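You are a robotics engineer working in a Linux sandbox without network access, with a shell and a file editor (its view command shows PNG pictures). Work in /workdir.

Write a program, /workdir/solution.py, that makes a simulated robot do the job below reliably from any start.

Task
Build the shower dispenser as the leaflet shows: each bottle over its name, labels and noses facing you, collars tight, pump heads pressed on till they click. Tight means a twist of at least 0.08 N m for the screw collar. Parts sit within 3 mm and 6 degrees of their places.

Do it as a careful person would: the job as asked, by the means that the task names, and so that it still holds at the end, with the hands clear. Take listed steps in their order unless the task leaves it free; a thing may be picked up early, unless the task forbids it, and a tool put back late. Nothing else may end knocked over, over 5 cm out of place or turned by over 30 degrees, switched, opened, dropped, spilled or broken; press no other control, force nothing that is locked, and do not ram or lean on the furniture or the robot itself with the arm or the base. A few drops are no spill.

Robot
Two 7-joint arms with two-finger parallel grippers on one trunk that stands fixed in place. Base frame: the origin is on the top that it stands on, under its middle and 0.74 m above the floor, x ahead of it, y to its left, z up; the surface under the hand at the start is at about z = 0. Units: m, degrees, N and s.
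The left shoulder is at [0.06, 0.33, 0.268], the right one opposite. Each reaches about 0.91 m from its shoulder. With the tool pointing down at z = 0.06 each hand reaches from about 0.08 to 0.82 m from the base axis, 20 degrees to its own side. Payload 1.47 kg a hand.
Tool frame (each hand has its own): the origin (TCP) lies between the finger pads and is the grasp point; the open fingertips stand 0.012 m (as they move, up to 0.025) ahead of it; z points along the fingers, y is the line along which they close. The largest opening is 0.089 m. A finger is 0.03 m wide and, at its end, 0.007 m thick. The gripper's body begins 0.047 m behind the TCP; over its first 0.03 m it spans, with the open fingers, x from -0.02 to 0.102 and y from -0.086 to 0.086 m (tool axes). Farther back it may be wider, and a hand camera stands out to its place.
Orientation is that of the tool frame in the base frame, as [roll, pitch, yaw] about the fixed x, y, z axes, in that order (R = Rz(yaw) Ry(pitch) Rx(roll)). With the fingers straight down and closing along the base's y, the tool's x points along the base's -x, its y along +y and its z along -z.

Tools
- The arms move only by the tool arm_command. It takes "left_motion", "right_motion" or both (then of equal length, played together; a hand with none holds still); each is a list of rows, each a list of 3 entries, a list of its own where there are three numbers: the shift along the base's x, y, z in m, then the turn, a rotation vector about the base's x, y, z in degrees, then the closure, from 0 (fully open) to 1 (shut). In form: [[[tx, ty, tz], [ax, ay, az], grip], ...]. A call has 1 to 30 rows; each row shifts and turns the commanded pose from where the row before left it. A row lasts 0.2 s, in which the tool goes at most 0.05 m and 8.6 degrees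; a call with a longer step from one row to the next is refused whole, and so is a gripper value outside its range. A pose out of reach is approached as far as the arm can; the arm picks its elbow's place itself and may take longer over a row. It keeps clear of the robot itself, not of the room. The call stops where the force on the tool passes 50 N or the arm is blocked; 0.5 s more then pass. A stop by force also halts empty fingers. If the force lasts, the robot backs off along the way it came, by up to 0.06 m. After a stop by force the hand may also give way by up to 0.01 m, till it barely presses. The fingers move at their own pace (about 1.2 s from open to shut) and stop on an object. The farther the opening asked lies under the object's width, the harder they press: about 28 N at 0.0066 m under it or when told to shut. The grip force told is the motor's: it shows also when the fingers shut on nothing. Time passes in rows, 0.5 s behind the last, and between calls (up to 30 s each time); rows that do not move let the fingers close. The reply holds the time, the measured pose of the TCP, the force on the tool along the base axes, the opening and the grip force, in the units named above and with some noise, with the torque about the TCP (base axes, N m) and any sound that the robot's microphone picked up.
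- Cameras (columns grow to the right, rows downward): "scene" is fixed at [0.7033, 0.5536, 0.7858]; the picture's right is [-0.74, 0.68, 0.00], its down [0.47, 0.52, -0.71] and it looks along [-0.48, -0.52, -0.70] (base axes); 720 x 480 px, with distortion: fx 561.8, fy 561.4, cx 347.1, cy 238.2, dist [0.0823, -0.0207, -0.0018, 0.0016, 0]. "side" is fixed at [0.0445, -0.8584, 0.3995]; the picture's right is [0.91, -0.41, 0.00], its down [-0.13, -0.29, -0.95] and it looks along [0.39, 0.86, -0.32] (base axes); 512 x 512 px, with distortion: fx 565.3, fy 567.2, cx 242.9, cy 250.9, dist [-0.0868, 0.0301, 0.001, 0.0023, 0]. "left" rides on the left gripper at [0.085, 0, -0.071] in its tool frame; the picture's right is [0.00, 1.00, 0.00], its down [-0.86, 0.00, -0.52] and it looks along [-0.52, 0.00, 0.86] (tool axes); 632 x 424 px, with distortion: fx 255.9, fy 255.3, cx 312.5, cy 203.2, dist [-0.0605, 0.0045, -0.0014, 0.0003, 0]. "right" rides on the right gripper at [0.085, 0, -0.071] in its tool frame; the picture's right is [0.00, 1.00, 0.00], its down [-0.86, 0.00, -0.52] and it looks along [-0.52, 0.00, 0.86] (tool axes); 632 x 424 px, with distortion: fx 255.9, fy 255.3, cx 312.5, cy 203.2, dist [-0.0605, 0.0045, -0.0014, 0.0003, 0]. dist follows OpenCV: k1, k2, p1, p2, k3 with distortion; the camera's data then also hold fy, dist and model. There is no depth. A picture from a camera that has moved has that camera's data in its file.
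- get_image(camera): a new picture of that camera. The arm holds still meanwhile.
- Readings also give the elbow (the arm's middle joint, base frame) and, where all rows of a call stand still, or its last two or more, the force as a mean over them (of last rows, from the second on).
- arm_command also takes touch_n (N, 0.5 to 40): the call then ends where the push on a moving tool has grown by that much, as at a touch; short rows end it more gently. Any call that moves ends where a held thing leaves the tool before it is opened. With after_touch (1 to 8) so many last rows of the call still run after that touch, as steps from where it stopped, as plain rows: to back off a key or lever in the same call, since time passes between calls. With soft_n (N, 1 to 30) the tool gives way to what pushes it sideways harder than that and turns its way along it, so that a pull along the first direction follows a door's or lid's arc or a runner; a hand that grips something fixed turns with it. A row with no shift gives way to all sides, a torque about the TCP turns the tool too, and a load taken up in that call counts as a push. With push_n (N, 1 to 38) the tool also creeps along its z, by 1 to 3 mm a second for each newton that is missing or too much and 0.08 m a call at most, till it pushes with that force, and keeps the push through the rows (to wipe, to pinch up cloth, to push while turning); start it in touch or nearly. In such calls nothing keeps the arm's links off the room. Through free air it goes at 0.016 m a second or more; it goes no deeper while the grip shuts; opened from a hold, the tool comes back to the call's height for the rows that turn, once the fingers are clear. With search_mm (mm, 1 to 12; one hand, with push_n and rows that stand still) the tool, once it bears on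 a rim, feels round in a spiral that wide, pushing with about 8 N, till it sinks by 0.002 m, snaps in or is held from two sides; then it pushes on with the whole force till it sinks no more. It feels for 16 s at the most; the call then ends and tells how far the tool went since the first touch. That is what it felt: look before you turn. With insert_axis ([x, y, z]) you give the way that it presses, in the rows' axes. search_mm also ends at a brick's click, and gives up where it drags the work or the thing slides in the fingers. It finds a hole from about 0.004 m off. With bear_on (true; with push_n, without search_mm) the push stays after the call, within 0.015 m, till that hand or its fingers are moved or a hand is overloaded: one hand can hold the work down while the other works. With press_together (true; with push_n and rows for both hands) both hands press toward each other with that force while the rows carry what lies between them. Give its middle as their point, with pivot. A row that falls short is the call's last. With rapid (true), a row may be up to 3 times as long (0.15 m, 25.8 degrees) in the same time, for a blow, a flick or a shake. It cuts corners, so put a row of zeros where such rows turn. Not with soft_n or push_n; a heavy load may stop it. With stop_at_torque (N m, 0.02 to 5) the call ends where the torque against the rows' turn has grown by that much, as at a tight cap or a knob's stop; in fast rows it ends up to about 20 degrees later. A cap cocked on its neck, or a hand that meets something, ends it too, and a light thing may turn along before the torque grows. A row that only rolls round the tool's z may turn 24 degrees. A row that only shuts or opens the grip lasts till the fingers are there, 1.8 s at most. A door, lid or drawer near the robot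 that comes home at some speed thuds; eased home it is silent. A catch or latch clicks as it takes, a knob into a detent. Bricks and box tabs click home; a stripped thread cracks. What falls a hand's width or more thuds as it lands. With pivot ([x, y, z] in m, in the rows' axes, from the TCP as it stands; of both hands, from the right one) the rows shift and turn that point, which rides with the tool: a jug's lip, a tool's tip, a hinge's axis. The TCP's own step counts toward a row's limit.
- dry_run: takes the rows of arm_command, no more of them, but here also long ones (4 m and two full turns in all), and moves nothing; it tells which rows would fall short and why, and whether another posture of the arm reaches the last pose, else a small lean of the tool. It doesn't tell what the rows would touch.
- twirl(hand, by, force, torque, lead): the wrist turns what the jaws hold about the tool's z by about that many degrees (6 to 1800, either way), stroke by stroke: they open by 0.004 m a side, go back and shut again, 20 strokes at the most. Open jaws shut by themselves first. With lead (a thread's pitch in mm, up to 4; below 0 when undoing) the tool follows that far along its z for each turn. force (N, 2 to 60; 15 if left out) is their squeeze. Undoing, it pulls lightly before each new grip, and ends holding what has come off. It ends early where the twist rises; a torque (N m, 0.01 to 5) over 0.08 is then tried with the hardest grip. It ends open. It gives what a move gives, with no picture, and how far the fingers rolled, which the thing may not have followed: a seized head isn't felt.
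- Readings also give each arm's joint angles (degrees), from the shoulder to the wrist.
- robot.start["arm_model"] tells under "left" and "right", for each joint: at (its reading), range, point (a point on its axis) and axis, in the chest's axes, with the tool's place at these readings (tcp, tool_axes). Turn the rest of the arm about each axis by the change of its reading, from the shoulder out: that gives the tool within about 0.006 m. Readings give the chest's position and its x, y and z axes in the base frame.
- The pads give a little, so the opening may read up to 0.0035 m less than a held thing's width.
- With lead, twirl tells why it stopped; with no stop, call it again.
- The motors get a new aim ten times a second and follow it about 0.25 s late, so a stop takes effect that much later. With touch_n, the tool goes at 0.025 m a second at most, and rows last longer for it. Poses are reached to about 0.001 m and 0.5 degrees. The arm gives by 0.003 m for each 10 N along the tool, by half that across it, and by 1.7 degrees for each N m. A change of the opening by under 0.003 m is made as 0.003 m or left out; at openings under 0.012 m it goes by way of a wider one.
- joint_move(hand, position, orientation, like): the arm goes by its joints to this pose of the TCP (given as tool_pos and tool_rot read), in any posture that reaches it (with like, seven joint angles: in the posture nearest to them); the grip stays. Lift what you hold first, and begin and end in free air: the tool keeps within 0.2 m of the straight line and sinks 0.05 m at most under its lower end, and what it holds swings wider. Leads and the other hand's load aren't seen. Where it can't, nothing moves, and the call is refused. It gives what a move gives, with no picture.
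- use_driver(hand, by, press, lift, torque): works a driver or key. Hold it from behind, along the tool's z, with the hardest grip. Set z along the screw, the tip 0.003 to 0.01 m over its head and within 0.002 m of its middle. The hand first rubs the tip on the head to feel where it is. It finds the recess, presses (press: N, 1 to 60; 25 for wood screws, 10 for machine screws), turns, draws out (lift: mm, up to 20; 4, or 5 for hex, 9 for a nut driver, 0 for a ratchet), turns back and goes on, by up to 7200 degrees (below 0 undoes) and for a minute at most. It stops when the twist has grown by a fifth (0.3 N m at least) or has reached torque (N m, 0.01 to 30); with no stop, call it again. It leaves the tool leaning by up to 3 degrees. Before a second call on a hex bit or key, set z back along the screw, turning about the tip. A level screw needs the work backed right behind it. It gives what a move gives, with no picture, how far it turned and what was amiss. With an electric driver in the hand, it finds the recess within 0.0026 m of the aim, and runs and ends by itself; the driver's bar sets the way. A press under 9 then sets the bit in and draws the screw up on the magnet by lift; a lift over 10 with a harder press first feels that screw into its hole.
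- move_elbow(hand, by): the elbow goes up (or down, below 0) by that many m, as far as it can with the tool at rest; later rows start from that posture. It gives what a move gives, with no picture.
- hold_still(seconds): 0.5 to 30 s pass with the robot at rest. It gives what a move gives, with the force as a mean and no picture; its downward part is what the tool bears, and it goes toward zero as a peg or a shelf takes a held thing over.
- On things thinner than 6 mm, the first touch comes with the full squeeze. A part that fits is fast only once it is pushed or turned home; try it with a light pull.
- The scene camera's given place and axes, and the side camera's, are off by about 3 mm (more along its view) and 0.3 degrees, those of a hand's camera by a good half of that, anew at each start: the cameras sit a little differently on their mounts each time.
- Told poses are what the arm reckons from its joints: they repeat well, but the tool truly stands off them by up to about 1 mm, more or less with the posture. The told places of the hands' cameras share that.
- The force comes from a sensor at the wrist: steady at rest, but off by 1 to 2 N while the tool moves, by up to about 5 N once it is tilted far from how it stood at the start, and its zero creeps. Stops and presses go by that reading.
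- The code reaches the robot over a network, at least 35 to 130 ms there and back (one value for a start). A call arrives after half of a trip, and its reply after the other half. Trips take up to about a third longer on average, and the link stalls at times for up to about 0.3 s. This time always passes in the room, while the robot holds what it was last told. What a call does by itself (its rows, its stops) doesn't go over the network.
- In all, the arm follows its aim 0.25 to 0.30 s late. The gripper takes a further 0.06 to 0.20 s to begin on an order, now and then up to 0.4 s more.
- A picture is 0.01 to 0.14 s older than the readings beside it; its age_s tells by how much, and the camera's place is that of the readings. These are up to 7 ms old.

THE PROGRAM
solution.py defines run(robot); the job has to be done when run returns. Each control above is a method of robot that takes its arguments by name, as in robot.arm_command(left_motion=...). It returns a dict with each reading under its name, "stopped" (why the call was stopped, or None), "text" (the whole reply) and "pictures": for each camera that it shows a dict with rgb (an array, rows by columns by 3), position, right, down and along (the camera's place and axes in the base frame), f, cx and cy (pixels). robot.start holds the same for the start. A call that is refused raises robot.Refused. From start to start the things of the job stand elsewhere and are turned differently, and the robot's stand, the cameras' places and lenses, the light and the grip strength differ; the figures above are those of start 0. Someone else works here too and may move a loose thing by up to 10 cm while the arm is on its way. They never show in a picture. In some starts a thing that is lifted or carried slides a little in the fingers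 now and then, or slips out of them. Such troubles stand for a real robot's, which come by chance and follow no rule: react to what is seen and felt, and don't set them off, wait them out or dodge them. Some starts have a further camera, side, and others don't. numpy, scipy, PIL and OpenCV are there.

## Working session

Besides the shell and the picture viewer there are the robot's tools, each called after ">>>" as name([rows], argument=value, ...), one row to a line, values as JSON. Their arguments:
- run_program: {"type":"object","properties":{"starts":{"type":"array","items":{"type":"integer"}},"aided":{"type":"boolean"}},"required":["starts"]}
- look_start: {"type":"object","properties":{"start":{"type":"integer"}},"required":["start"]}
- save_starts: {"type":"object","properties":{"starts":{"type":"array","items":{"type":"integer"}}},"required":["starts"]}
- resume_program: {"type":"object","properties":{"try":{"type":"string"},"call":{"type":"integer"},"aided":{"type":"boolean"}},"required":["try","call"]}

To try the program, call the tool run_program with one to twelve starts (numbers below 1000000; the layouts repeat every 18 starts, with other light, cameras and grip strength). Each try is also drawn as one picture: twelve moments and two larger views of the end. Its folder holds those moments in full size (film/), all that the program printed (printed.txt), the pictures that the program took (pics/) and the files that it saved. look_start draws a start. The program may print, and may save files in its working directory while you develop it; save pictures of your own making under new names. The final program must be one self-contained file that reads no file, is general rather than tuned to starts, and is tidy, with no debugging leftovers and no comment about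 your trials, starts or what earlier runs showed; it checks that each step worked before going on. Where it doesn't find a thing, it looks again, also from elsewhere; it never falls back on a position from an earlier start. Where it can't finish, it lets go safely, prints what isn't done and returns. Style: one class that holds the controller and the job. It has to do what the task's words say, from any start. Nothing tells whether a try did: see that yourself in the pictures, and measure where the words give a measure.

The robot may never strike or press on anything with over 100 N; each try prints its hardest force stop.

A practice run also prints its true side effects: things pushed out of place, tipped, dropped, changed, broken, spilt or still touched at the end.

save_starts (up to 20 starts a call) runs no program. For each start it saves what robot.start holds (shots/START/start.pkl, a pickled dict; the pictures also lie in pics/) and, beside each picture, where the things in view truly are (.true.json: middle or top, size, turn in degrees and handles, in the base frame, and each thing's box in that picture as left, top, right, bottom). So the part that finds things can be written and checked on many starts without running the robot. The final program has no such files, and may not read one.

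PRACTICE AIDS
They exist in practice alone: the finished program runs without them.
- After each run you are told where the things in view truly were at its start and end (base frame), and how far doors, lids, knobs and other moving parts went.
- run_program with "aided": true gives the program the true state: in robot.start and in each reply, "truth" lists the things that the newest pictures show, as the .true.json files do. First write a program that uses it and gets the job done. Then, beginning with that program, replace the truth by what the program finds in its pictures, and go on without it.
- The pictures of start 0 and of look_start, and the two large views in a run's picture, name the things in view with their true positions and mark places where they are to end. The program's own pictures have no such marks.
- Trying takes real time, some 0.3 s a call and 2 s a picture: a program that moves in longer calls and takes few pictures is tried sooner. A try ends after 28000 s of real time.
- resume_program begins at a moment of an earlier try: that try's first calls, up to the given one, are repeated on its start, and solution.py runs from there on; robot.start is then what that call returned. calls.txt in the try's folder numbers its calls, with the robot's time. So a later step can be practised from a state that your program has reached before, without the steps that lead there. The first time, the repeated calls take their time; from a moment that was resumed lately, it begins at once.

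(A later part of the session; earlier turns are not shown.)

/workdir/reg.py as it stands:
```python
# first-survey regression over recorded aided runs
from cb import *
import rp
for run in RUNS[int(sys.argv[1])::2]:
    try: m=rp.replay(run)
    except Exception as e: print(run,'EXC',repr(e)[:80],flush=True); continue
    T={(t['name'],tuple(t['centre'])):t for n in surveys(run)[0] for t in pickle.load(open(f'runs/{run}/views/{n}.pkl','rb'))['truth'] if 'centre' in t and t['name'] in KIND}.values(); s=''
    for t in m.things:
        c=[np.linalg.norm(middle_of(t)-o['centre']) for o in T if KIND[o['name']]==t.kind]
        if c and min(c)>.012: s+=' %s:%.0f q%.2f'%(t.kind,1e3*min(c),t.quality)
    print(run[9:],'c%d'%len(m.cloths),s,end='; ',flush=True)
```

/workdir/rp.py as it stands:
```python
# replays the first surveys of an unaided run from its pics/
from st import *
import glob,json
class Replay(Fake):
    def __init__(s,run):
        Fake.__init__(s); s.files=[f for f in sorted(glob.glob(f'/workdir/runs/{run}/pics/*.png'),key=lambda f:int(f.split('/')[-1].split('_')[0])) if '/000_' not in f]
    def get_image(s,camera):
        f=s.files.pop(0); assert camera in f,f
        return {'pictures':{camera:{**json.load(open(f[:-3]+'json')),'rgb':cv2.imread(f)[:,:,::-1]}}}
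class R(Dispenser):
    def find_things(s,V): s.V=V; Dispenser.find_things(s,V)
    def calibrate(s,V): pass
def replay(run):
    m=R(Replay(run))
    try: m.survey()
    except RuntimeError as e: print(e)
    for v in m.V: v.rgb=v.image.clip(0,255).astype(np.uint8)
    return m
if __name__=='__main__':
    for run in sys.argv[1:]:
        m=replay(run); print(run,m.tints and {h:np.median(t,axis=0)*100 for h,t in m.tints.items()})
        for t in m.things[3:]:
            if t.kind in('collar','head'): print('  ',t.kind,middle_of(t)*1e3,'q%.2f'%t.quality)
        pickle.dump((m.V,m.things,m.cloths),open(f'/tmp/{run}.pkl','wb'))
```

>>> run_program(starts=[212,213,214,215,216,217,218,219,220,221,222,223])

```text
start 212: the program ran to its end; ended at 1891 s after 791 calls; force stops 0; side effects: none; picture: runs/031_start212/film.png
truly, at the start (base frame, m): slate holder middle [0.361, -0.016, 0.068], turned 172.0 degrees; square green bottle middle [0.507, 0.246, 0.062], turned 89.0 degrees; square cream bottle middle [0.49, 0.426, 0.068], turned -25.0 degrees; square brown bottle middle [0.507, 0.358, 0.023], turned -23.0 degrees; locking bar middle [0.313, 0.33, 0.02], turned -90.0 degrees; dip-tube pump middle [0.44, -0.175, 0.088], turned -90.0 degrees; dip-tube pump middle [0.44, -0.23, 0.088], turned -90.0 degrees; dip-tube pump middle [0.44, -0.285, 0.088], turned -90.0 degrees; screw collar middle [0.391, -0.157, 0.019], turned 19.0 degrees; pump head middle [0.302, -0.175, 0.019], turned -90.0 degrees; screw collar middle [0.37, -0.23, 0.019], turned -90.0 degrees; pump head middle [0.291, -0.23, 0.019], turned 19.0 degrees; screw collar middle [0.379, -0.29, 0.019], turned 100.0 degrees; pump head middle [0.303, -0.322, 0.019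], turned 98.0 degrees; pump board middle [0.37, -0.23, 0.065], turned -90.0 degrees; dispenser leaflet middle [0.605, 0.04, 0.133], turned -90.0 degrees
truly, at the end (base frame, m): slate holder middle [0.308, 0.045, 0.068], turned -90.0 degrees; square green bottle middle [0.308, 0.111, 0.082], turned -88.0 degrees; square cream bottle middle [0.309, 0.046, 0.082], turned -89.0 degrees; square brown bottle middle [0.309, -0.02, 0.082], turned -90.0 degrees; locking bar middle [0.308, 0.045, 0.125], turned -90.0 degrees; dip-tube pump middle [0.309, -0.021, 0.107], turned 102.0 degrees; dip-tube pump middle [0.308, 0.111, 0.107], turned -128.0 degrees; dip-tube pump middle [0.308, 0.046, 0.107], turned 177.0 degrees; screw collar middle [0.308, 0.111, 0.143], turned 105.0 degrees; pump head middle [0.292, 0.111, 0.184], turned -90.0 degrees; screw collar middle [0.309, 0.046, 0.143], turned -85.0 degrees; pump head middle [0.293, 0.046, 0.184], turned -90.0 degrees; screw collar middle [0.309, -0.02, 0.143], turned -123.0 degrees; pump head middle [0.293, -0.02, 0.184], turned -92.0 degrees
Trouble: the pump slipped out of the right hand.
Trouble: the collar isn't where it was.
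The dispenser is built.

start 213: the program ran to its end; ended at 1584 s after 709 calls; force stops 0; side effects: none; picture: runs/031_start213/film.png
truly, at the start (base frame, m): slate holder middle [0.242, 0.046, 0.068], turned -89.0 degrees; square green bottle middle [0.379, 0.314, 0.068], turned 17.0 degrees; square cream bottle middle [0.385, 0.402, 0.068], turned 48.0 degrees; square brown bottle middle [0.326, 0.218, 0.076], turned 90.0 degrees; locking bar middle [0.215, 0.34, 0.02], turned -90.0 degrees; dip-tube pump middle [0.34, -0.175, 0.088], turned -90.0 degrees; dip-tube pump middle [0.34, -0.23, 0.088], turned -90.0 degrees; dip-tube pump middle [0.34, -0.285, 0.088], turned -90.0 degrees; screw collar middle [0.294, -0.142, 0.019], turned 157.0 degrees; pump head middle [0.201, -0.139, 0.019], turned -145.0 degrees; screw collar middle [0.376, -0.329, 0.016], turned 94.0 degrees; pump head middle [0.363, -0.125, 0.011], turned -98.0 degrees; screw collar middle [0.208, -0.253, 0.019], turned -102.0 degrees; pump head middle [0.228, -0.308, 0.019], turned -171.0 degrees; dispenser leaflet middle [0.511, 0.027, 0.133], turned -91.0 degrees; yellow t-shirt middle [0.506, -0.392, 0.031], its own corners (two of the hem, then the upper outer ends) [[0.474, -0.403, 0.009], [0.5, -0.41, 0.001], [0.564, -0.478, 0.001], [0.479, -0.292, 0.002]], the middle of its top edge [0.549, -0.375, 0.002], 22% lying open
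truly, at the end (base frame, m): slate holder middle [0.242, 0.046, 0.068], turned -89.0 degrees; square green bottle middle [0.241, 0.112, 0.082], turned -89.0 degrees; square cream bottle middle [0.242, 0.047, 0.082], turned -89.0 degrees; square brown bottle middle [0.243, -0.02, 0.082], turned -87.0 degrees; locking bar middle [0.242, 0.046, 0.125], turned 91.0 degrees; dip-tube pump middle [0.241, 0.112, 0.107], turned -26.0 degrees; dip-tube pump middle [0.242, 0.046, 0.107], turned -15.0 degrees; dip-tube pump middle [0.243, -0.02, 0.107], turned 76.0 degrees; screw collar middle [0.242, 0.047, 0.143], turned 117.0 degrees; pump head middle [0.225, 0.111, 0.184], turned -90.0 degrees; screw collar middle [0.241, 0.112, 0.143], turned -50.0 degrees; pump head middle [0.226, 0.046, 0.183], turned -89.0 degrees; screw collar middle [0.243, -0.02, 0.143], turned -178.0 degrees; pump head middle [0.227, -0.02, 0.184], turned -89.0 degrees; bottle board middle [0.26, 0.34, 0.008], turned -90.0 degrees
The dispenser is built.

start 214: the program ran to its end; ended at 1544 s after 663 calls; force stops 0; side effects: none; picture: runs/031_start214/film.png
truly, at the start (base frame, m): slate holder middle [0.229, 0.096, 0.068], turned -148.0 degrees; square green bottle middle [0.377, 0.476, 0.068], turned 132.0 degrees; square cream bottle middle [0.387, 0.365, 0.068], turned 179.0 degrees; square brown bottle middle [0.275, 0.358, 0.076], turned -80.0 degrees; locking bar middle [0.213, 0.395, 0.02], turned -89.0 degrees; dip-tube pump middle [0.34, -0.125, 0.088], turned -90.0 degrees; dip-tube pump middle [0.34, -0.18, 0.088], turned -90.0 degrees; dip-tube pump middle [0.34, -0.235, 0.088], turned -90.0 degrees; screw collar middle [0.223, -0.126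, 0.019], turned 180.0 degrees; pump head middle [0.264, -0.056, 0.011], turned -87.0 degrees; screw collar middle [0.27, -0.18, 0.019], turned -90.0 degrees; pump head middle [0.202, -0.18, 0.019], turned -90.0 degrees; screw collar middle [0.173, -0.248, 0.019], turned -34.0 degrees; pump head middle [0.243, -0.299, 0.011], turned -1.0 degrees; dispenser leaflet middle [0.509, 0.054, 0.133], turned -94.0 degrees; pump board middle [0.27, -0.18, 0.065], turned -90.0 degrees
truly, at the end (base frame, m): slate holder middle [0.183, 0.08, 0.068], turned -91.0 degrees; square green bottle middle [0.184, 0.147, 0.082], turned -91.0 degrees; square cream bottle middle [0.183, 0.081, 0.082], turned -90.0 degrees; square brown bottle middle [0.182, 0.014, 0.082], turned -89.0 degrees; locking bar middle [0.182, 0.08, 0.125], turned -91.0 degrees; dip-tube pump middle [0.185, 0.147, 0.107], turned -18.0 degrees; dip-tube pump middle [0.184, 0.081, 0.107], turned 165.0 degrees; dip-tube pump middle [0.182, 0.014, 0.107], turned 161.0 degrees; screw collar middle [0.184, 0.147, 0.143], turned -44.0 degrees; pump head middle [0.169, 0.147, 0.184], turned -91.0 degrees; screw collar middle [0.183, 0.081, 0.143], turned -15.0 degrees; pump head middle [0.168, 0.08, 0.184], turned -88.0 degrees; screw collar middle [0.182, 0.014, 0.143], turned 161.0 degrees; pump head middle [0.167, 0.014, 0.184], turned -91.0 degrees; bottle board middle [0.258, 0.396, 0.008], turned -89.0 degrees
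The dispenser is built.

start 215: the program ran to its end; ended at 1439 s after 662 calls; force stops 0; side effects: none; picture: runs/031_start215/film.png
truly, at the start (base frame, m): slate holder middle [0.376, -0.01, 0.068], turned -63.0 degrees; square green bottle middle [0.487, 0.312, 0.068], turned -93.0 degrees; square cream bottle middle [0.43, 0.197, 0.076], turned -50.0 degrees; square brown bottle middle [0.389, 0.314, 0.076], turned 119.0 degrees; locking bar middle [0.315, 0.29, 0.02], turned -90.0 degrees; dip-tube pump middle [0.44, -0.225, 0.088], turned -90.0 degrees; dip-tube pump middle [0.44, -0.28, 0.088], turned -90.0 degrees; dip-tube pump middle [0.44, -0.335, 0.088], turned -90.0 degrees; screw collar middle [0.37, -0.225, 0.019], turned -90.0 degrees; pump head middle [0.307, -0.192, 0.019], turned -103.0 degrees; screw collar middle [0.37, -0.28, 0.019], turned -90.0 degrees; pump head middle [0.281, -0.266, 0.019], turned 111.0 degrees; screw collar middle [0.381, -0.382, 0.017], turned -113.0 degrees; pump head middle [0.299, -0.431, 0.011], turned -87.0 degrees; pump board middle [0.37, -0.28, 0.065], turned -90.0 degrees; dispenser leaflet middle [0.597, -0.044, 0.133], turned -88.0 degrees
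truly, at the end (base frame, m): slate holder middle [0.331, 0.006, 0.068], turned -90.0 degrees; square green bottle middle [0.332, 0.073, 0.082], turned -90.0 degrees; square cream bottle middle [0.331, 0.007, 0.082], turned -89.0 degrees; square brown bottle middle [0.332, -0.06, 0.082], turned -89.0 degrees; locking bar middle [0.331, 0.006, 0.125], turned -90.0 degrees; dip-tube pump middle [0.332, 0.074, 0.107], turned -56.0 degrees; dip-tube pump middle [0.33, 0.006, 0.107], turned 0.0 degrees; dip-tube pump middle [0.332, -0.061, 0.107], turned 30.0 degrees; screw collar middle [0.332, 0.073, 0.143], turned -133.0 degrees; pump head middle [0.316, 0.073, 0.184], turned -89.0 degrees; screw collar middle [0.331, 0.007, 0.143], turned -50.0 degrees; pump head middle [0.315, 0.006, 0.184], turned -89.0 degrees; screw collar middle [0.332, -0.06, 0.143], turned -19.0 degrees; pump head middle [0.316, -0.061, 0.184], turned -89.0 degrees
The dispenser is built.

start 216: the program ran to its end; ended at 1542 s after 685 calls; force stops 0; side effects: none; picture: runs/031_start216/film.png
truly, at the start (base frame, m): slate holder middle [0.345, -0.038, 0.068], turned 179.0 degrees; square green bottle middle [0.402, 0.181, 0.076], turned -54.0 degrees; square cream bottle middle [0.487, 0.262, 0.068], turned -161.0 degrees; square brown bottle middle [0.378, 0.37, 0.076], turned -62.0 degrees; locking bar middle [0.305, 0.29, 0.02], turned -91.0 degrees; dip-tube pump middle [0.44, -0.225, 0.088], turned -90.0 degrees; dip-tube pump middle [0.44, -0.28, 0.088], turned -90.0 degrees; dip-tube pump middle [0.44, -0.335, 0.088], turned -90.0 degrees; screw collar middle [0.382, -0.194, 0.019], turned -151.0 degrees; pump head middle [0.302, -0.225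, 0.019], turned -90.0 degrees; screw collar middle [0.377, -0.29, 0.019], turned 87.0 degrees; pump head middle [0.308, -0.298, 0.019], turned 53.0 degrees; screw collar middle [0.377, -0.355, 0.019], turned 168.0 degrees; pump head middle [0.281, -0.397, 0.011], turned -17.0 degrees; pump board middle [0.37, -0.28, 0.065], turned -90.0 degrees; yellow t-shirt middle [0.606, -0.442, 0.031], its own corners (two of the hem, then the upper outer ends) [[0.574, -0.453, 0.009], [0.6, -0.46, 0.001], [0.664, -0.528, 0.001], [0.579, -0.342, 0.002]], the middle of its top edge [0.649, -0.425, 0.002], 22% lying open
truly, at the end (base frame, m): slate holder middle [0.285, 0.008, 0.068], turned -90.0 degrees; square green bottle middle [0.285, 0.074, 0.082], turned -90.0 degrees; square cream bottle middle [0.285, 0.008, 0.082], turned -91.0 degrees; square brown bottle middle [0.286, -0.058, 0.082], turned -90.0 degrees; locking bar middle [0.285, 0.007, 0.125], turned 90.0 degrees; dip-tube pump middle [0.285, 0.074, 0.107], turned 12.0 degrees; dip-tube pump middle [0.284, 0.007, 0.107], turned -156.0 degrees; dip-tube pump middle [0.285, -0.058, 0.107], turned -51.0 degrees; screw collar middle [0.285, 0.074, 0.143], turned 178.0 degrees; pump head middle [0.269, 0.074, 0.183], turned -89.0 degrees; screw collar middle [0.285, 0.008, 0.143], turned 114.0 degrees; pump head middle [0.269, 0.007, 0.184], turned -90.0 degrees; screw collar middle [0.286, -0.058, 0.143], turned -163.0 degrees; pump head middle [0.27, -0.058, 0.184], turned -89.0 degrees
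Trouble: the right hand didn't get hold of a head.
The dispenser is built.

start 217: the program ran to its end; ended at 1407 s after 633 calls; force stops 0; side effects: none; picture: runs/031_start217/film.png
truly, at the start (base frame, m): slate holder middle [0.281, 0.089, 0.068], turned -86.0 degrees; square green bottle middle [0.384, 0.456, 0.068], turned 43.0 degrees; square cream bottle middle [0.3, 0.475, 0.076], turned -90.0 degrees; square brown bottle middle [0.316, 0.294, 0.076], turned 107.0 degrees; locking bar middle [0.215, 0.39, 0.02], turned -90.0 degrees; dip-tube pump middle [0.34, -0.125, 0.088], turned -90.0 degrees; dip-tube pump middle [0.34, -0.18, 0.088], turned -90.0 degrees; dip-tube pump middle [0.34, -0.235, 0.088], turned -90.0 degrees; screw collar middle [0.262, -0.076, 0.016], turned 171.0 degrees; pump head middle [0.202, -0.125, 0.019], turned -90.0 degrees; screw collar middle [0.27, -0.18, 0.019], turned -90.0 degrees; pump head middle [0.191, -0.06, 0.01], turned 173.0 degrees; screw collar middle [0.278, -0.267, 0.019], turned 14.0 degrees; pump head middle [0.182, -0.244, 0.019], turned 142.0 degrees; dispenser leaflet middle [0.504, 0.066, 0.133], turned -87.0 degrees; pump board middle [0.27, -0.18, 0.065], turned -90.0 degrees
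truly, at the end (base frame, m): slate holder middle [0.343, 0.094, 0.068], turned -89.0 degrees; square green bottle middle [0.343, 0.16, 0.082], turned -89.0 degrees; square cream bottle middle [0.343, 0.094, 0.082], turned -89.0 degrees; square brown bottle middle [0.344, 0.028, 0.082], turned -89.0 degrees; locking bar middle [0.343, 0.094, 0.125], turned 91.0 degrees; dip-tube pump middle [0.343, 0.16, 0.107], turned -27.0 degrees; dip-tube pump middle [0.343, 0.093, 0.107], turned 155.0 degrees; dip-tube pump middle [0.343, 0.028, 0.107], turned -23.0 degrees; screw collar middle [0.343, 0.16, 0.143], turned 78.0 degrees; pump head middle [0.328, 0.093, 0.184], turned -88.0 degrees; screw collar middle [0.343, 0.094, 0.143], turned -46.0 degrees; pump head middle [0.328, 0.159, 0.184], turned -89.0 degrees; screw collar middle [0.344, 0.028, 0.143], turned -106.0 degrees; pump head middle [0.328, 0.028, 0.184], turned -89.0 degrees; bottle board middle [0.26, 0.39, 0.008], turned -90.0 degrees
Trouble: the holder isn't where it was.
The dispenser is built.

start 218: the program ran to its end; ended at 1626 s after 747 calls; force stops 0; side effects: none; picture: runs/031_start218/film.png
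truly, at the start (base frame, m): slate holder middle [0.262, -0.01, 0.068], turned -42.0 degrees; square green bottle middle [0.394, 0.261, 0.068], turned -129.0 degrees; square cream bottle middle [0.278, 0.205, 0.076], turned -22.0 degrees; square brown bottle middle [0.289, 0.315, 0.076], turned -84.0 degrees; locking bar middle [0.204, 0.306, 0.02], turned -84.0 degrees; dip-tube pump middle [0.34, -0.225, 0.088], turned -90.0 degrees; dip-tube pump middle [0.34, -0.28, 0.088], turned -90.0 degrees; dip-tube pump middle [0.34, -0.335, 0.088], turned -90.0 degrees; screw collar middle [0.27, -0.225, 0.019], turned -90.0 degrees; pump head middle [0.191, -0.221, 0.019], turned -73.0 degrees; screw collar middle [0.27, -0.28, 0.019], turned -90.0 degrees; pump head middle [0.202, -0.28, 0.019], turned -90.0 degrees; screw collar middle [0.264, -0.356, 0.019], turned -112.0 degrees; pump head middle [0.202, -0.335, 0.019], turned -90.0 degrees; pump board middle [0.27, -0.28, 0.065], turned -90.0 degrees; dispenser leaflet middle [0.519, -0.052, 0.133], turned -90.0 degrees
truly, at the end (base frame, m): slate holder middle [0.315, 0.005, 0.068], turned -90.0 degrees; square green bottle middle [0.316, 0.072, 0.082], turned -90.0 degrees; square cream bottle middle [0.315, 0.005, 0.082], turned -89.0 degrees; square brown bottle middle [0.315, -0.061, 0.082], turned -90.0 degrees; locking bar middle [0.315, 0.005, 0.125], turned -90.0 degrees; dip-tube pump middle [0.316, 0.071, 0.107], turned 156.0 degrees; dip-tube pump middle [0.315, 0.006, 0.107], turned -26.0 degrees; dip-tube pump middle [0.315, -0.061, 0.107], turned -22.0 degrees; screw collar middle [0.316, 0.072, 0.143], turned 132.0 degrees; pump head middle [0.299, -0.061, 0.184], turned -90.0 degrees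; screw collar middle [0.315, 0.005, 0.143], turned 155.0 degrees; pump head middle [0.301, 0.072, 0.184], turned -90.0 degrees; screw collar middle [0.315, -0.061, 0.143], turned -10.0 degrees; pump head middle [0.3, 0.006, 0.185], turned -90.0 degrees; bottle board middle [0.249, 0.311, 0.008], turned -84.0 degrees; pump board middle [0.27, -0.28, 0.065], turned -90.0 degrees
Trouble: the left arm finds no free way.
The dispenser is built.

start 219: the program ran to its end; ended at 1624 s after 728 calls; force stops 0; side effects: none; picture: runs/031_start219/film.png
truly, at the start (base frame, m): slate holder middle [0.253, 0.003, 0.068], turned -85.0 degrees; square green bottle middle [0.291, 0.3, 0.076], turned -23.0 degrees; square cream bottle middle [0.286, 0.379, 0.076], turned 149.0 degrees; square brown bottle middle [0.393, 0.349, 0.068], turned 125.0 degrees; locking bar middle [0.215, 0.29, 0.02], turned -90.0 degrees; dip-tube pump middle [0.34, -0.225, 0.088], turned -90.0 degrees; dip-tube pump middle [0.34, -0.28, 0.088], turned -90.0 degrees; dip-tube pump middle [0.34, -0.335, 0.088], turned -90.0 degrees; screw collar middle [0.266, -0.179, 0.017], turned -151.0 degrees; pump head middle [0.202, -0.225, 0.019], turned -90.0 degrees; screw collar middle [0.27, -0.28, 0.019], turned -90.0 degrees; pump head middle [0.202, -0.28, 0.019], turned -90.0 degrees; screw collar middle [0.281, -0.334, 0.019], turned 57.0 degrees; pump head middle [0.176, -0.362, 0.019], turned -99.0 degrees; dispenser leaflet middle [0.506, -0.012, 0.133], turned -93.0 degrees; pump board middle [0.27, -0.28, 0.065], turned -90.0 degrees
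truly, at the end (base frame, m): slate holder middle [0.294, 0.018, 0.068], turned -90.0 degrees; square green bottle middle [0.295, 0.084, 0.082], turned -89.0 degrees; square cream bottle middle [0.295, 0.019, 0.082], turned -89.0 degrees; square brown bottle middle [0.295, -0.048, 0.082], turned -89.0 degrees; locking bar middle [0.295, 0.018, 0.125], turned 90.0 degrees; dip-tube pump middle [0.295, 0.084, 0.107], turned -3.0 degrees; dip-tube pump middle [0.294, 0.018, 0.107], turned 4.0 degrees; dip-tube pump middle [0.294, -0.048, 0.107], turned 167.0 degrees; screw collar middle [0.295, -0.048, 0.143], turned -154.0 degrees; pump head middle [0.279, 0.084, 0.184], turned -89.0 degrees; screw collar middle [0.295, 0.084, 0.143], turned 162.0 degrees; pump head middle [0.278, -0.048, 0.184], turned -90.0 degrees; screw collar middle [0.295, 0.019, 0.143], turned 83.0 degrees; pump head middle [0.279, 0.018, 0.184], turned -91.0 degrees; pump board middle [0.273, -0.279, 0.065], turned -91.0 degrees
Trouble: the brown slipped out of the left hand.
The dispenser is built.

start 220: the program ran to its end; ended at 1434 s after 642 calls; force stops 0; side effects: none; picture: runs/031_start220/film.png
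truly, at the start (base frame, m): slate holder middle [0.371, -0.07, 0.068], turned -77.0 degrees; square green bottle middle [0.377, 0.132, 0.076], turned 77.0 degrees; square cream bottle middle [0.457, 0.287, 0.023], turned -27.0 degrees; square brown bottle middle [0.442, 0.214, 0.068], turned 10.0 degrees; locking bar middle [0.265, 0.24, 0.02], turned -90.0 degrees; dip-tube pump middle [0.39, -0.275, 0.088], turned -90.0 degrees; dip-tube pump middle [0.39, -0.33, 0.088], turned -90.0 degrees; dip-tube pump middle [0.39, -0.385, 0.088], turned -90.0 degrees; screw collar middle [0.338, -0.245, 0.019], turned 77.0 degrees; pump head middle [0.265, -0.17, 0.011], turned 6.0 degrees; screw collar middle [0.32, -0.33, 0.019], turned -90.0 degrees; pump head middle [0.245, -0.351, 0.019], turned -117.0 degrees; screw collar middle [0.262, -0.436, 0.016], turned 163.0 degrees; pump head middle [0.17, -0.23, 0.011], turned -5.0 degrees; yellow t-shirt middle [0.556, -0.491, 0.031], its own corners (two of the hem, then the upper outer ends) [[0.524, -0.503, 0.009], [0.55, -0.51, 0.001], [0.614, -0.578, 0.001], [0.529, -0.392, 0.002]], the middle of its top edge [0.6, -0.475, 0.002], 22% lying open; pump board middle [0.32, -0.33, 0.065], turned -90.0 degrees
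truly, at the end (base frame, m): slate holder middle [0.37, -0.054, 0.068], turned -90.0 degrees; square green bottle middle [0.371, 0.013, 0.082], turned -90.0 degrees; square cream bottle middle [0.371, -0.053, 0.082], turned -90.0 degrees; square brown bottle middle [0.37, -0.12, 0.082], turned -89.0 degrees; locking bar middle [0.37, -0.053, 0.125], turned 90.0 degrees; dip-tube pump middle [0.371, 0.012, 0.107], turned 169.0 degrees; dip-tube pump middle [0.371, -0.054, 0.107], turned -12.0 degrees; dip-tube pump middle [0.371, -0.119, 0.107], turned 171.0 degrees; screw collar middle [0.371, 0.013, 0.143], turned -70.0 degrees; pump head middle [0.355, 0.012, 0.184], turned -90.0 degrees; screw collar middle [0.371, -0.053, 0.143], turned -37.0 degrees; pump head middle [0.355, -0.054, 0.184], turned -91.0 degrees; screw collar middle [0.37, -0.12, 0.143], turned -113.0 degrees; pump head middle [0.355, -0.119, 0.184], turned -90.0 degrees; pump board middle [0.32, -0.33, 0.065], turned -90.0 degrees
The dispenser is built.

start 221: the program ran to its end; ended at 1520 s after 669 calls; force stops 0; side effects: none; picture: runs/031_start221/film.png
truly, at the start (base frame, m): slate holder middle [0.281, -0.005, 0.068], turned 29.0 degrees; square green bottle middle [0.441, 0.278, 0.068], turned 21.0 degrees; square cream bottle middle [0.351, 0.411, 0.076], turned -90.0 degrees; square brown bottle middle [0.441, 0.423, 0.068], turned -17.0 degrees; locking bar middle [0.265, 0.326, 0.02], turned -90.0 degrees; dip-tube pump middle [0.39, -0.175, 0.088], turned -90.0 degrees; dip-tube pump middle [0.39, -0.23, 0.088], turned -90.0 degrees; dip-tube pump middle [0.39, -0.285, 0.088], turned -90.0 degrees; screw collar middle [0.32, -0.175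, 0.019], turned -90.0 degrees; pump head middle [0.252, -0.175, 0.019], turned -90.0 degrees; screw collar middle [0.32, -0.23, 0.019], turned -90.0 degrees; pump head middle [0.252, -0.23, 0.019], turned -90.0 degrees; screw collar middle [0.334, -0.303, 0.019], turned 140.0 degrees; pump head middle [0.199, -0.337, 0.009], turned -98.0 degrees; dispenser leaflet middle [0.552, -0.035, 0.133], turned -85.0 degrees; pump board middle [0.32, -0.23, 0.065], turned -90.0 degrees
truly, at the end (base frame, m): slate holder middle [0.308, 0.04, 0.068], turned -90.0 degrees; square green bottle middle [0.308, 0.106, 0.082], turned -90.0 degrees; square cream bottle middle [0.308, 0.04, 0.082], turned -89.0 degrees; square brown bottle middle [0.308, -0.026, 0.082], turned -90.0 degrees; locking bar middle [0.307, 0.04, 0.125], turned 90.0 degrees; dip-tube pump middle [0.307, 0.106, 0.107], turned 98.0 degrees; dip-tube pump middle [0.308, 0.039, 0.107], turned -71.0 degrees; dip-tube pump middle [0.308, -0.026, 0.107], turned -79.0 degrees; screw collar middle [0.308, 0.106, 0.143], turned -51.0 degrees; pump head middle [0.292, 0.105, 0.184], turned -90.0 degrees; screw collar middle [0.308, 0.04, 0.143], turned -85.0 degrees; pump head middle [0.292, 0.039, 0.185], turned -90.0 degrees; screw collar middle [0.308, -0.026, 0.143], turned 18.0 degrees; pump head middle [0.292, -0.026, 0.184], turned -89.0 degrees; bottle board middle [0.31, 0.326, 0.008], turned -90.0 degrees
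The dispenser is built.

start 222: the program ran to its end; ended at 1926 s after 844 calls; force stops 0; side effects: none; picture: runs/031_start222/film.png
truly, at the start (base frame, m): slate holder middle [0.348, -0.059, 0.068], turned -11.0 degrees; square green bottle middle [0.382, 0.271, 0.076], turned -178.0 degrees; square cream bottle middle [0.483, 0.326, 0.068], turned 161.0 degrees; square brown bottle middle [0.514, 0.222, 0.023], turned -96.0 degrees; locking bar middle [0.315, 0.24, 0.02], turned -90.0 degrees; dip-tube pump middle [0.44, -0.275, 0.088], turned -90.0 degrees; dip-tube pump middle [0.44, -0.33, 0.088], turned -90.0 degrees; dip-tube pump middle [0.44, -0.385, 0.088], turned -90.0 degrees; screw collar middle [0.325, -0.223, 0.016], turned 40.0 degrees; pump head middle [0.302, -0.275, 0.019], turned -90.0 degrees; screw collar middle [0.37, -0.33, 0.019], turned -90.0 degrees; pump head middle [0.243, -0.33, 0.008], turned -99.0 degrees; screw collar middle [0.392, -0.432, 0.017], turned 128.0 degrees; pump head middle [0.289, -0.395, 0.019], turned -177.0 degrees; pump board middle [0.37, -0.33, 0.065], turned -90.0 degrees; yellow t-shirt middle [0.606, -0.491, 0.031], its own corners (two of the hem, then the upper outer ends) [[0.574, -0.503, 0.009], [0.6, -0.51, 0.001], [0.664, -0.578, 0.001], [0.579, -0.392, 0.002]], the middle of its top edge [0.65, -0.475, 0.002], 22% lying open
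truly, at the end (base frame, m): slate holder middle [0.414, -0.045, 0.068], turned -90.0 degrees; square green bottle middle [0.414, 0.022, 0.082], turned -90.0 degrees; square cream bottle middle [0.414, -0.045, 0.082], turned -90.0 degrees; square brown bottle middle [0.414, -0.112, 0.082], turned -90.0 degrees; locking bar middle [0.414, -0.045, 0.125], turned -90.0 degrees; dip-tube pump middle [0.414, 0.021, 0.107], turned -9.0 degrees; dip-tube pump middle [0.415, -0.045, 0.107], turned 165.0 degrees; dip-tube pump middle [0.414, -0.111, 0.107], turned 171.0 degrees; screw collar middle [0.414, 0.022, 0.143], turned 125.0 degrees; pump head middle [0.398, 0.021, 0.184], turned -90.0 degrees; screw collar middle [0.414, -0.045, 0.143], turned -60.0 degrees; pump head middle [0.398, -0.111, 0.184], turned -90.0 degrees; screw collar middle [0.414, -0.112, 0.143], turned -136.0 degrees; pump head middle [0.399, -0.045, 0.184], turned -91.0 degrees
Trouble: the green slipped out of the left hand.
The dispenser is built.

start 223: the program ran to its end; ended at 1553 s after 671 calls; force stops 0; side effects: none; picture: runs/031_start223/film.png
truly, at the start (base frame, m): slate holder middle [0.305, 0.047, 0.068], turned 100.0 degrees; square green bottle middle [0.327, 0.233, 0.076], turned 102.0 degrees; square cream bottle middle [0.3, 0.425, 0.076], turned -90.0 degrees; square brown bottle middle [0.395, 0.311, 0.068], turned -64.0 degrees; locking bar middle [0.215, 0.34, 0.02], turned -90.0 degrees; dip-tube pump middle [0.34, -0.175, 0.088], turned -90.0 degrees; dip-tube pump middle [0.34, -0.23, 0.088], turned -90.0 degrees; dip-tube pump middle [0.34, -0.285, 0.088], turned -90.0 degrees; screw collar middle [0.27, -0.175, 0.019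], turned -90.0 degrees; pump head middle [0.195, -0.158, 0.019], turned -79.0 degrees; screw collar middle [0.27, -0.23, 0.019], turned -90.0 degrees; pump head middle [0.202, -0.23, 0.019], turned -90.0 degrees; screw collar middle [0.291, -0.301, 0.019], turned -30.0 degrees; pump head middle [0.202, -0.285, 0.019], turned -90.0 degrees; yellow t-shirt middle [0.506, -0.392, 0.031], its own corners (two of the hem, then the upper outer ends) [[0.474, -0.403, 0.009], [0.5, -0.41, 0.001], [0.564, -0.478, 0.001], [0.479, -0.292, 0.002]], the middle of its top edge [0.549, -0.375, 0.002], 22% lying open; pump board middle [0.27, -0.23, 0.065], turned -90.0 degrees
truly, at the end (base frame, m): slate holder middle [0.318, 0.046, 0.068], turned -90.0 degrees; square green bottle middle [0.318, 0.112, 0.082], turned -91.0 degrees; square cream bottle middle [0.318, 0.046, 0.082], turned -90.0 degrees; square brown bottle middle [0.318, -0.02, 0.082], turned -90.0 degrees; locking bar middle [0.317, 0.045, 0.125], turned -90.0 degrees; dip-tube pump middle [0.317, 0.112, 0.107], turned 4.0 degrees; dip-tube pump middle [0.318, 0.047, 0.107], turned -169.0 degrees; dip-tube pump middle [0.317, -0.02, 0.107], turned 10.0 degrees; screw collar middle [0.318, 0.112, 0.143], turned -87.0 degrees; pump head middle [0.302, 0.112, 0.184], turned -90.0 degrees; screw collar middle [0.318, 0.046, 0.143], turned 134.0 degrees; pump head middle [0.302, 0.047, 0.184], turned -90.0 degrees; screw collar middle [0.318, -0.02, 0.143], turned 56.0 degrees; pump head middle [0.302, -0.02, 0.184], turned -90.0 degrees; bottle board middle [0.26, 0.34, 0.008], turned -90.0 degrees
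The dispenser is built.
```

```bash
cd /workdir && cmp solution.py final_v2.py && echo same && wc -l solution.py && python -m py_compile solution.py && echo ok; pgrep -af reg.py; tail -n 15 /tmp/r0.txt /tmp/r1.txt; ls; grep -nE "open\(|pickle|np\.load|imread|imwrite|truth" solution.py; grep -nE "^class |^def " solution.py
```

```text
same
2140 solution.py
ok
==> /tmp/r0.txt <==
181 c2 ; 179 c2 ; 177 c2 ; 175 c2 ; 173 c2  head:31 q0.47; 171 c2 ; 169 c2 ; 167 c2 ; 165 c2  head:29 q0.39; 163 c2 ; 161 c2 ; 159 c2 ; 158 c2 ; 156 c2 ; 154 c2 ; 152 c2 ; 150 c2 ; 141 c2 ; 147 c2 ; 145 c2 ; 142 c2 ; 133 c2 ; 129 c2  head:28 q0.45; 023_start139 EXC IndexError('pop from empty list')
023_start136 EXC IndexError('pop from empty list')
023_start134 EXC IndexError('pop from empty list')
023_start128 EXC IndexError('pop from empty list')
022_start127 EXC IndexError('pop from empty list')
022_start125 EXC IndexError('pop from empty list')
022_start121 EXC IndexError('pop from empty list')
022_start113 EXC IndexError('pop from empty list')
022_start106 EXC IndexError('pop from empty list')

==> /tmp/r1.txt <==
180 c2 ; 178 c2  head:32 q0.43; a leaflet wasn't found
176 c2  cream:528 q0.26; 174 c2 ; 172 c2 ; 170 c2 ; 168 c2 ; 166 c2 ; 164 c2 ; 162 c2 ; 160 c2  head:29 q0.46 head:31 q0.35; 149 c2  head:25 q0.33; 157 c2 ; 155 c2 ; 153 c2 ; 151 c2 ; 144 c2  head:31 q0.38; 148 c2 ; 146 c2 ; 143 c2 ; 137 c2 ; 132 c2 ; 023_start140 EXC IndexError('pop from empty list')
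023_start138 EXC IndexError('pop from empty list')
023_start135 EXC IndexError('pop from empty list')
023_start131 EXC IndexError('pop from empty list')
022_start130 EXC IndexError('pop from empty list')
022_start126 EXC IndexError('pop from empty list')
022_start124 EXC IndexError('pop from empty list')
022_start120 EXC IndexError('pop from empty list')
022_start107 EXC IndexError('pop from empty list')
022_start105 EXC IndexError('pop from empty list')
__pycache__
base.py
cb.py
cl.py
core.py
cr.py
d2.sh
det.py
dev.py
ds.py
ed.py
ex.sh
final_v1.py
final_v2.py
fs.py
geo.py
go.py
hm.py
hv.py
kin.py
lab.py
lb.py
lg.sh
m.sh
mc.py
mc2.py
mc3.py
mk.sh
mo.py
mock.py
mv.py
nf.py
om.py
pics
plain.py
pr.sh
px.py
qs.py
reg.py
res.py
retrain.sh
rp.py
rs.py
runs
shots
sl.py
sl2.py
solution.py
src
st.py
start0
su.sh
sv.py
t1.py
t1b.py
t2.py
t3.py
t4.py
ta.py
tb.py
tr.py
train.py
tt.py
v
vw.py
w3.py
x1.py
x2.py
x3.py
x4.py
x5.py
x6.py
x7.py
x8.py
x9.py
21:def shift(*offset):
28:def turn(axis, degrees=1.0):
35:def inverse(frame):
39:def carry(frame, points):
44:def unit(vectors):
48:def angle(a, b):
52:def foremost(points, direction):
58:def wrap(degrees):
62:def heading(vector):
66:def change(start, end):
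72:def alike(first, second, distance, degrees):
77:def moved(frame, offset=(0, 0, 0), spin=(0, 0, 0)):
84:def upright(frame):
90:def down(yaw, pitch=0.0):
95:def along(origin, direction):
100:def ring(z, a, b=None, corner=0.0, x=0.0, y=0.0):
110:def hoop(y, z, radius, tilt):
115:def solid(colour, *rings):
125:def strew(piece, count):
134:def prism(colour, z0, z1, *section, **place):
138:def mouth(rim, facing=Z):
143:def shape(solids, mouths=(), symmetry=1):
166:def colour_maps(image):
184:def bottle_shape(colour):
191:def hand_shape(opening):
208:def fingertip(opening):
264:def project(view, points):
275:def in_picture(view, pixels, border=2):
279:def sample(image, pixels):
285:def pierce(piece, origin, rays):
299:def blocked(eye, points, things):
309:def in_sight(thing, view, others):
315:def gap(things, points, reach=0.03):
328:def clearance(movers, obstacles, reach=0.03):
345:def middle_of(thing):
349:def skin_of(thing):
353:def outline(thing, view, others):
391:def find_edges(view, points, normals, colours, reach):
411:def leverage(view, points, normals, frame):
419:def twist(values):
423:def spread(*values):
434:def fit(things, views, others, priors, reaches=(6, 4, 3, 2, 2), axes=None, trims=None):
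481:def new_thing(kind, pose):
486:def new_hand(pose, opening):
490:def table_tint(view):
500:def table_side(views, side):
515:def cloths(views, known):
531:def hide(view, things):
549:def likeness(view, colour, points):
562:def hints(views, gaudy, colour, width, heights, count):
588:def probes(form, margin):
604:def rate(groups, turns, origins, views):
619:def resting_turns(kind, chance, count):
632:def ground(place, things):
642:def swarm(kind, place, views, known):
669:def distinct(form, turns, origins, scores, count):
682:def stored_poses(kind, things):
691:def views_of(place, views, count=6):
697:def try_pose(kind, pose, views, known):
716:def is_new(thing, known):
722:def best_near(kind, place, views, known, guesses=()):
735:def polish(thing, views, known):
749:def credit(thing, views):
758:def search(kind, views, known, gaudy, wanted=1, effort=1):
774:def print_strength(face, half_width, half_height, views, others):
797:def face_forward(thing, views, others, last_look=True):
817:def partner(hand):
821:def arm_model(start, hand):
830:def forward(arm, joints):
842:def forearm(points, axes):
846:def posture(arm, goal, near=None):
869:def ways_up(tool):
874:def grips(final, cost, width, contacts, bites, closings, tilts=(0,), asides=(0,)):
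924:def pinches(part):
945:def lift_of(part):
950:def floor_room(things, points):
963:def slide_path(holder, obstacles):
1015:class Dispenser:
2139:def run(robot):
```

```bash
cd /workdir && ls -d */ | head -30; find . -maxdepth 3 -path '*031*' | head -40
```

```text
__pycache__/
pics/
runs/
shots/
src/
start0/
v/
./runs/031_start218
./runs/031_start218/film
./runs/031_start218/calls.txt
./runs/031_start218/solution.py
./runs/031_start218/printed.txt
./runs/031_start218/pics
./runs/031_start218/film.png
./runs/031_start222
./runs/031_start222/film
./runs/031_start222/calls.txt
./runs/031_start222/solution.py
./runs/031_start222/printed.txt
./runs/031_start222/pics
./runs/031_start222/film.png
./runs/031_start215
./runs/031_start215/film
./runs/031_start215/calls.txt
./runs/031_start215/solution.py
./runs/031_start215/printed.txt
./runs/031_start215/pics
./runs/031_start215/film.png
./runs/031_start220
./runs/031_start220/film
./runs/031_start220/calls.txt
./runs/031_start220/solution.py
./runs/031_start220/printed.txt
./runs/031_start220/pics
./runs/031_start220/film.png
./runs/031_start219
./runs/031_start219/film
./runs/031_start219/calls.txt
./runs/031_start219/solution.py
./runs/031_start219/printed.txt
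./runs/031_start219/pics
./runs/031_start219/film.png
./runs/031_start221
./runs/031_start221/film
./runs/031_start221/calls.txt
./runs/031_start221/solution.py
./runs/031_start221/printed.txt
```

View /workdir/runs/031_start219/film.png

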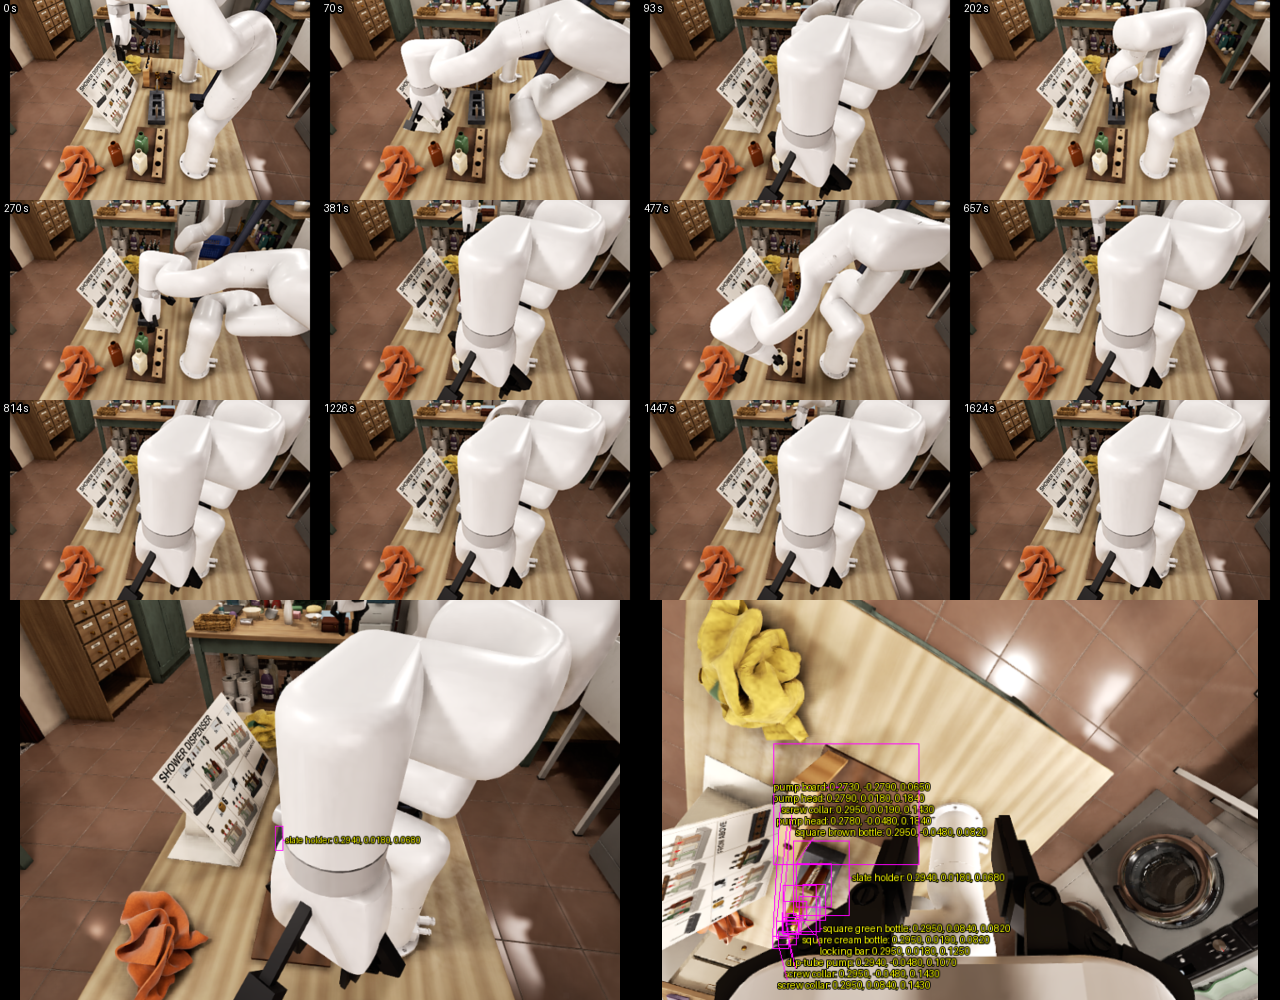

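```bash
cd /workdir && cat reg.py; grep -n "\.pop(" solution.py; for d in runs/031_start*; do cmp -s $d/solution.py solution.py && echo "== $d same"; cat $d/printed.txt | tail -n 6; done; grep -n "twirl\|stop_at_torque" solution.py
```

```text
# first-survey regression over recorded aided runs
from cb import *
import rp
for run in RUNS[int(sys.argv[1])::2]:
    try: m=rp.replay(run)
    except Exception as e: print(run,'EXC',repr(e)[:80],flush=True); continue
    T={(t['name'],tuple(t['centre'])):t for n in surveys(run)[0] for t in pickle.load(open(f'runs/{run}/views/{n}.pkl','rb'))['truth'] if 'centre' in t and t['name'] in KIND}.values(); s=''
    for t in m.things:
        c=[np.linalg.norm(middle_of(t)-o['centre']) for o in T if KIND[o['name']]==t.kind]
        if c and min(c)>.012: s+=' %s:%.0f q%.2f'%(t.kind,1e3*min(c),t.quality)
    print(run[9:],'c%d'%len(m.cloths),s,end='; ',flush=True)
1630:        load = self.loads.pop(hand)
== runs/031_start212 same
Trouble: the pump slipped out of the right hand.
Trouble: the collar isn't where it was.
The dispenser is built.
== runs/031_start213 same
The dispenser is built.
== runs/031_start214 same
The dispenser is built.
== runs/031_start215 same
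The dispenser is built.
== runs/031_start216 same
Trouble: the right hand didn't get hold of a head.
The dispenser is built.
== runs/031_start217 same
Trouble: the holder isn't where it was.
The dispenser is built.
== runs/031_start218 same
Trouble: the left arm finds no free way.
The dispenser is built.
== runs/031_start219 same
Trouble: the brown slipped out of the left hand.
The dispenser is built.
== runs/031_start220 same
The dispenser is built.
== runs/031_start221 same
The dispenser is built.
== runs/031_start222 same
Trouble: the green slipped out of the left hand.
The dispenser is built.
== runs/031_start223 same
The dispenser is built.
2029:            twisted = self.twirl(hand, collar, -240 if twisted else 1300)
2032:    def twirl(self, hand, collar, by):
2042:            self.call("twirl", hand, dict(hand=hand, by=float(by), force=15, torque=0.15, lead=lead))
```

```bash
cd /workdir && grep -n "pop(" rp.py; python - <<'E'
import glob
from PIL import Image, ImageDraw
W,H=474,318
sheet=Image.new('RGB',(W*4,H*3))
for i,d in enumerate(sorted(glob.glob('runs/031_start*'))):
    p=[f for f in sorted(glob.glob(d+'/pics/*')) if f.endswith(('left.png','right.png','left.jpg','right.jpg'))]
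    print(d,len(p),p[-1:])
    im=Image.open(p[-1]).convert('RGB').resize((W,H)); ImageDraw.Draw(im).text((4,4),d[-3:],fill='red')
    sheet.paste(im,(i%4*W,i//4*H))
sheet.save('v/last031.png')
E
```

```text
8:        f=s.files.pop(0); assert camera in f,f
runs/031_start212 172 ['runs/031_start212/pics/842_right.png']
runs/031_start213 141 ['runs/031_start213/pics/755_right.png']
runs/031_start214 138 ['runs/031_start214/pics/710_left.png']
runs/031_start215 130 ['runs/031_start215/pics/708_left.png']
runs/031_start216 144 ['runs/031_start216/pics/731_right.png']
runs/031_start217 135 ['runs/031_start217/pics/680_right.png']
runs/031_start218 153 ['runs/031_start218/pics/796_right.png']
runs/031_start219 156 ['runs/031_start219/pics/776_right.png']
runs/031_start220 134 ['runs/031_start220/pics/691_left.png']
runs/031_start221 141 ['runs/031_start221/pics/712_left.png']
runs/031_start222 177 ['runs/031_start222/pics/896_left.png']
runs/031_start223 134 ['runs/031_start223/pics/719_right.png']
```

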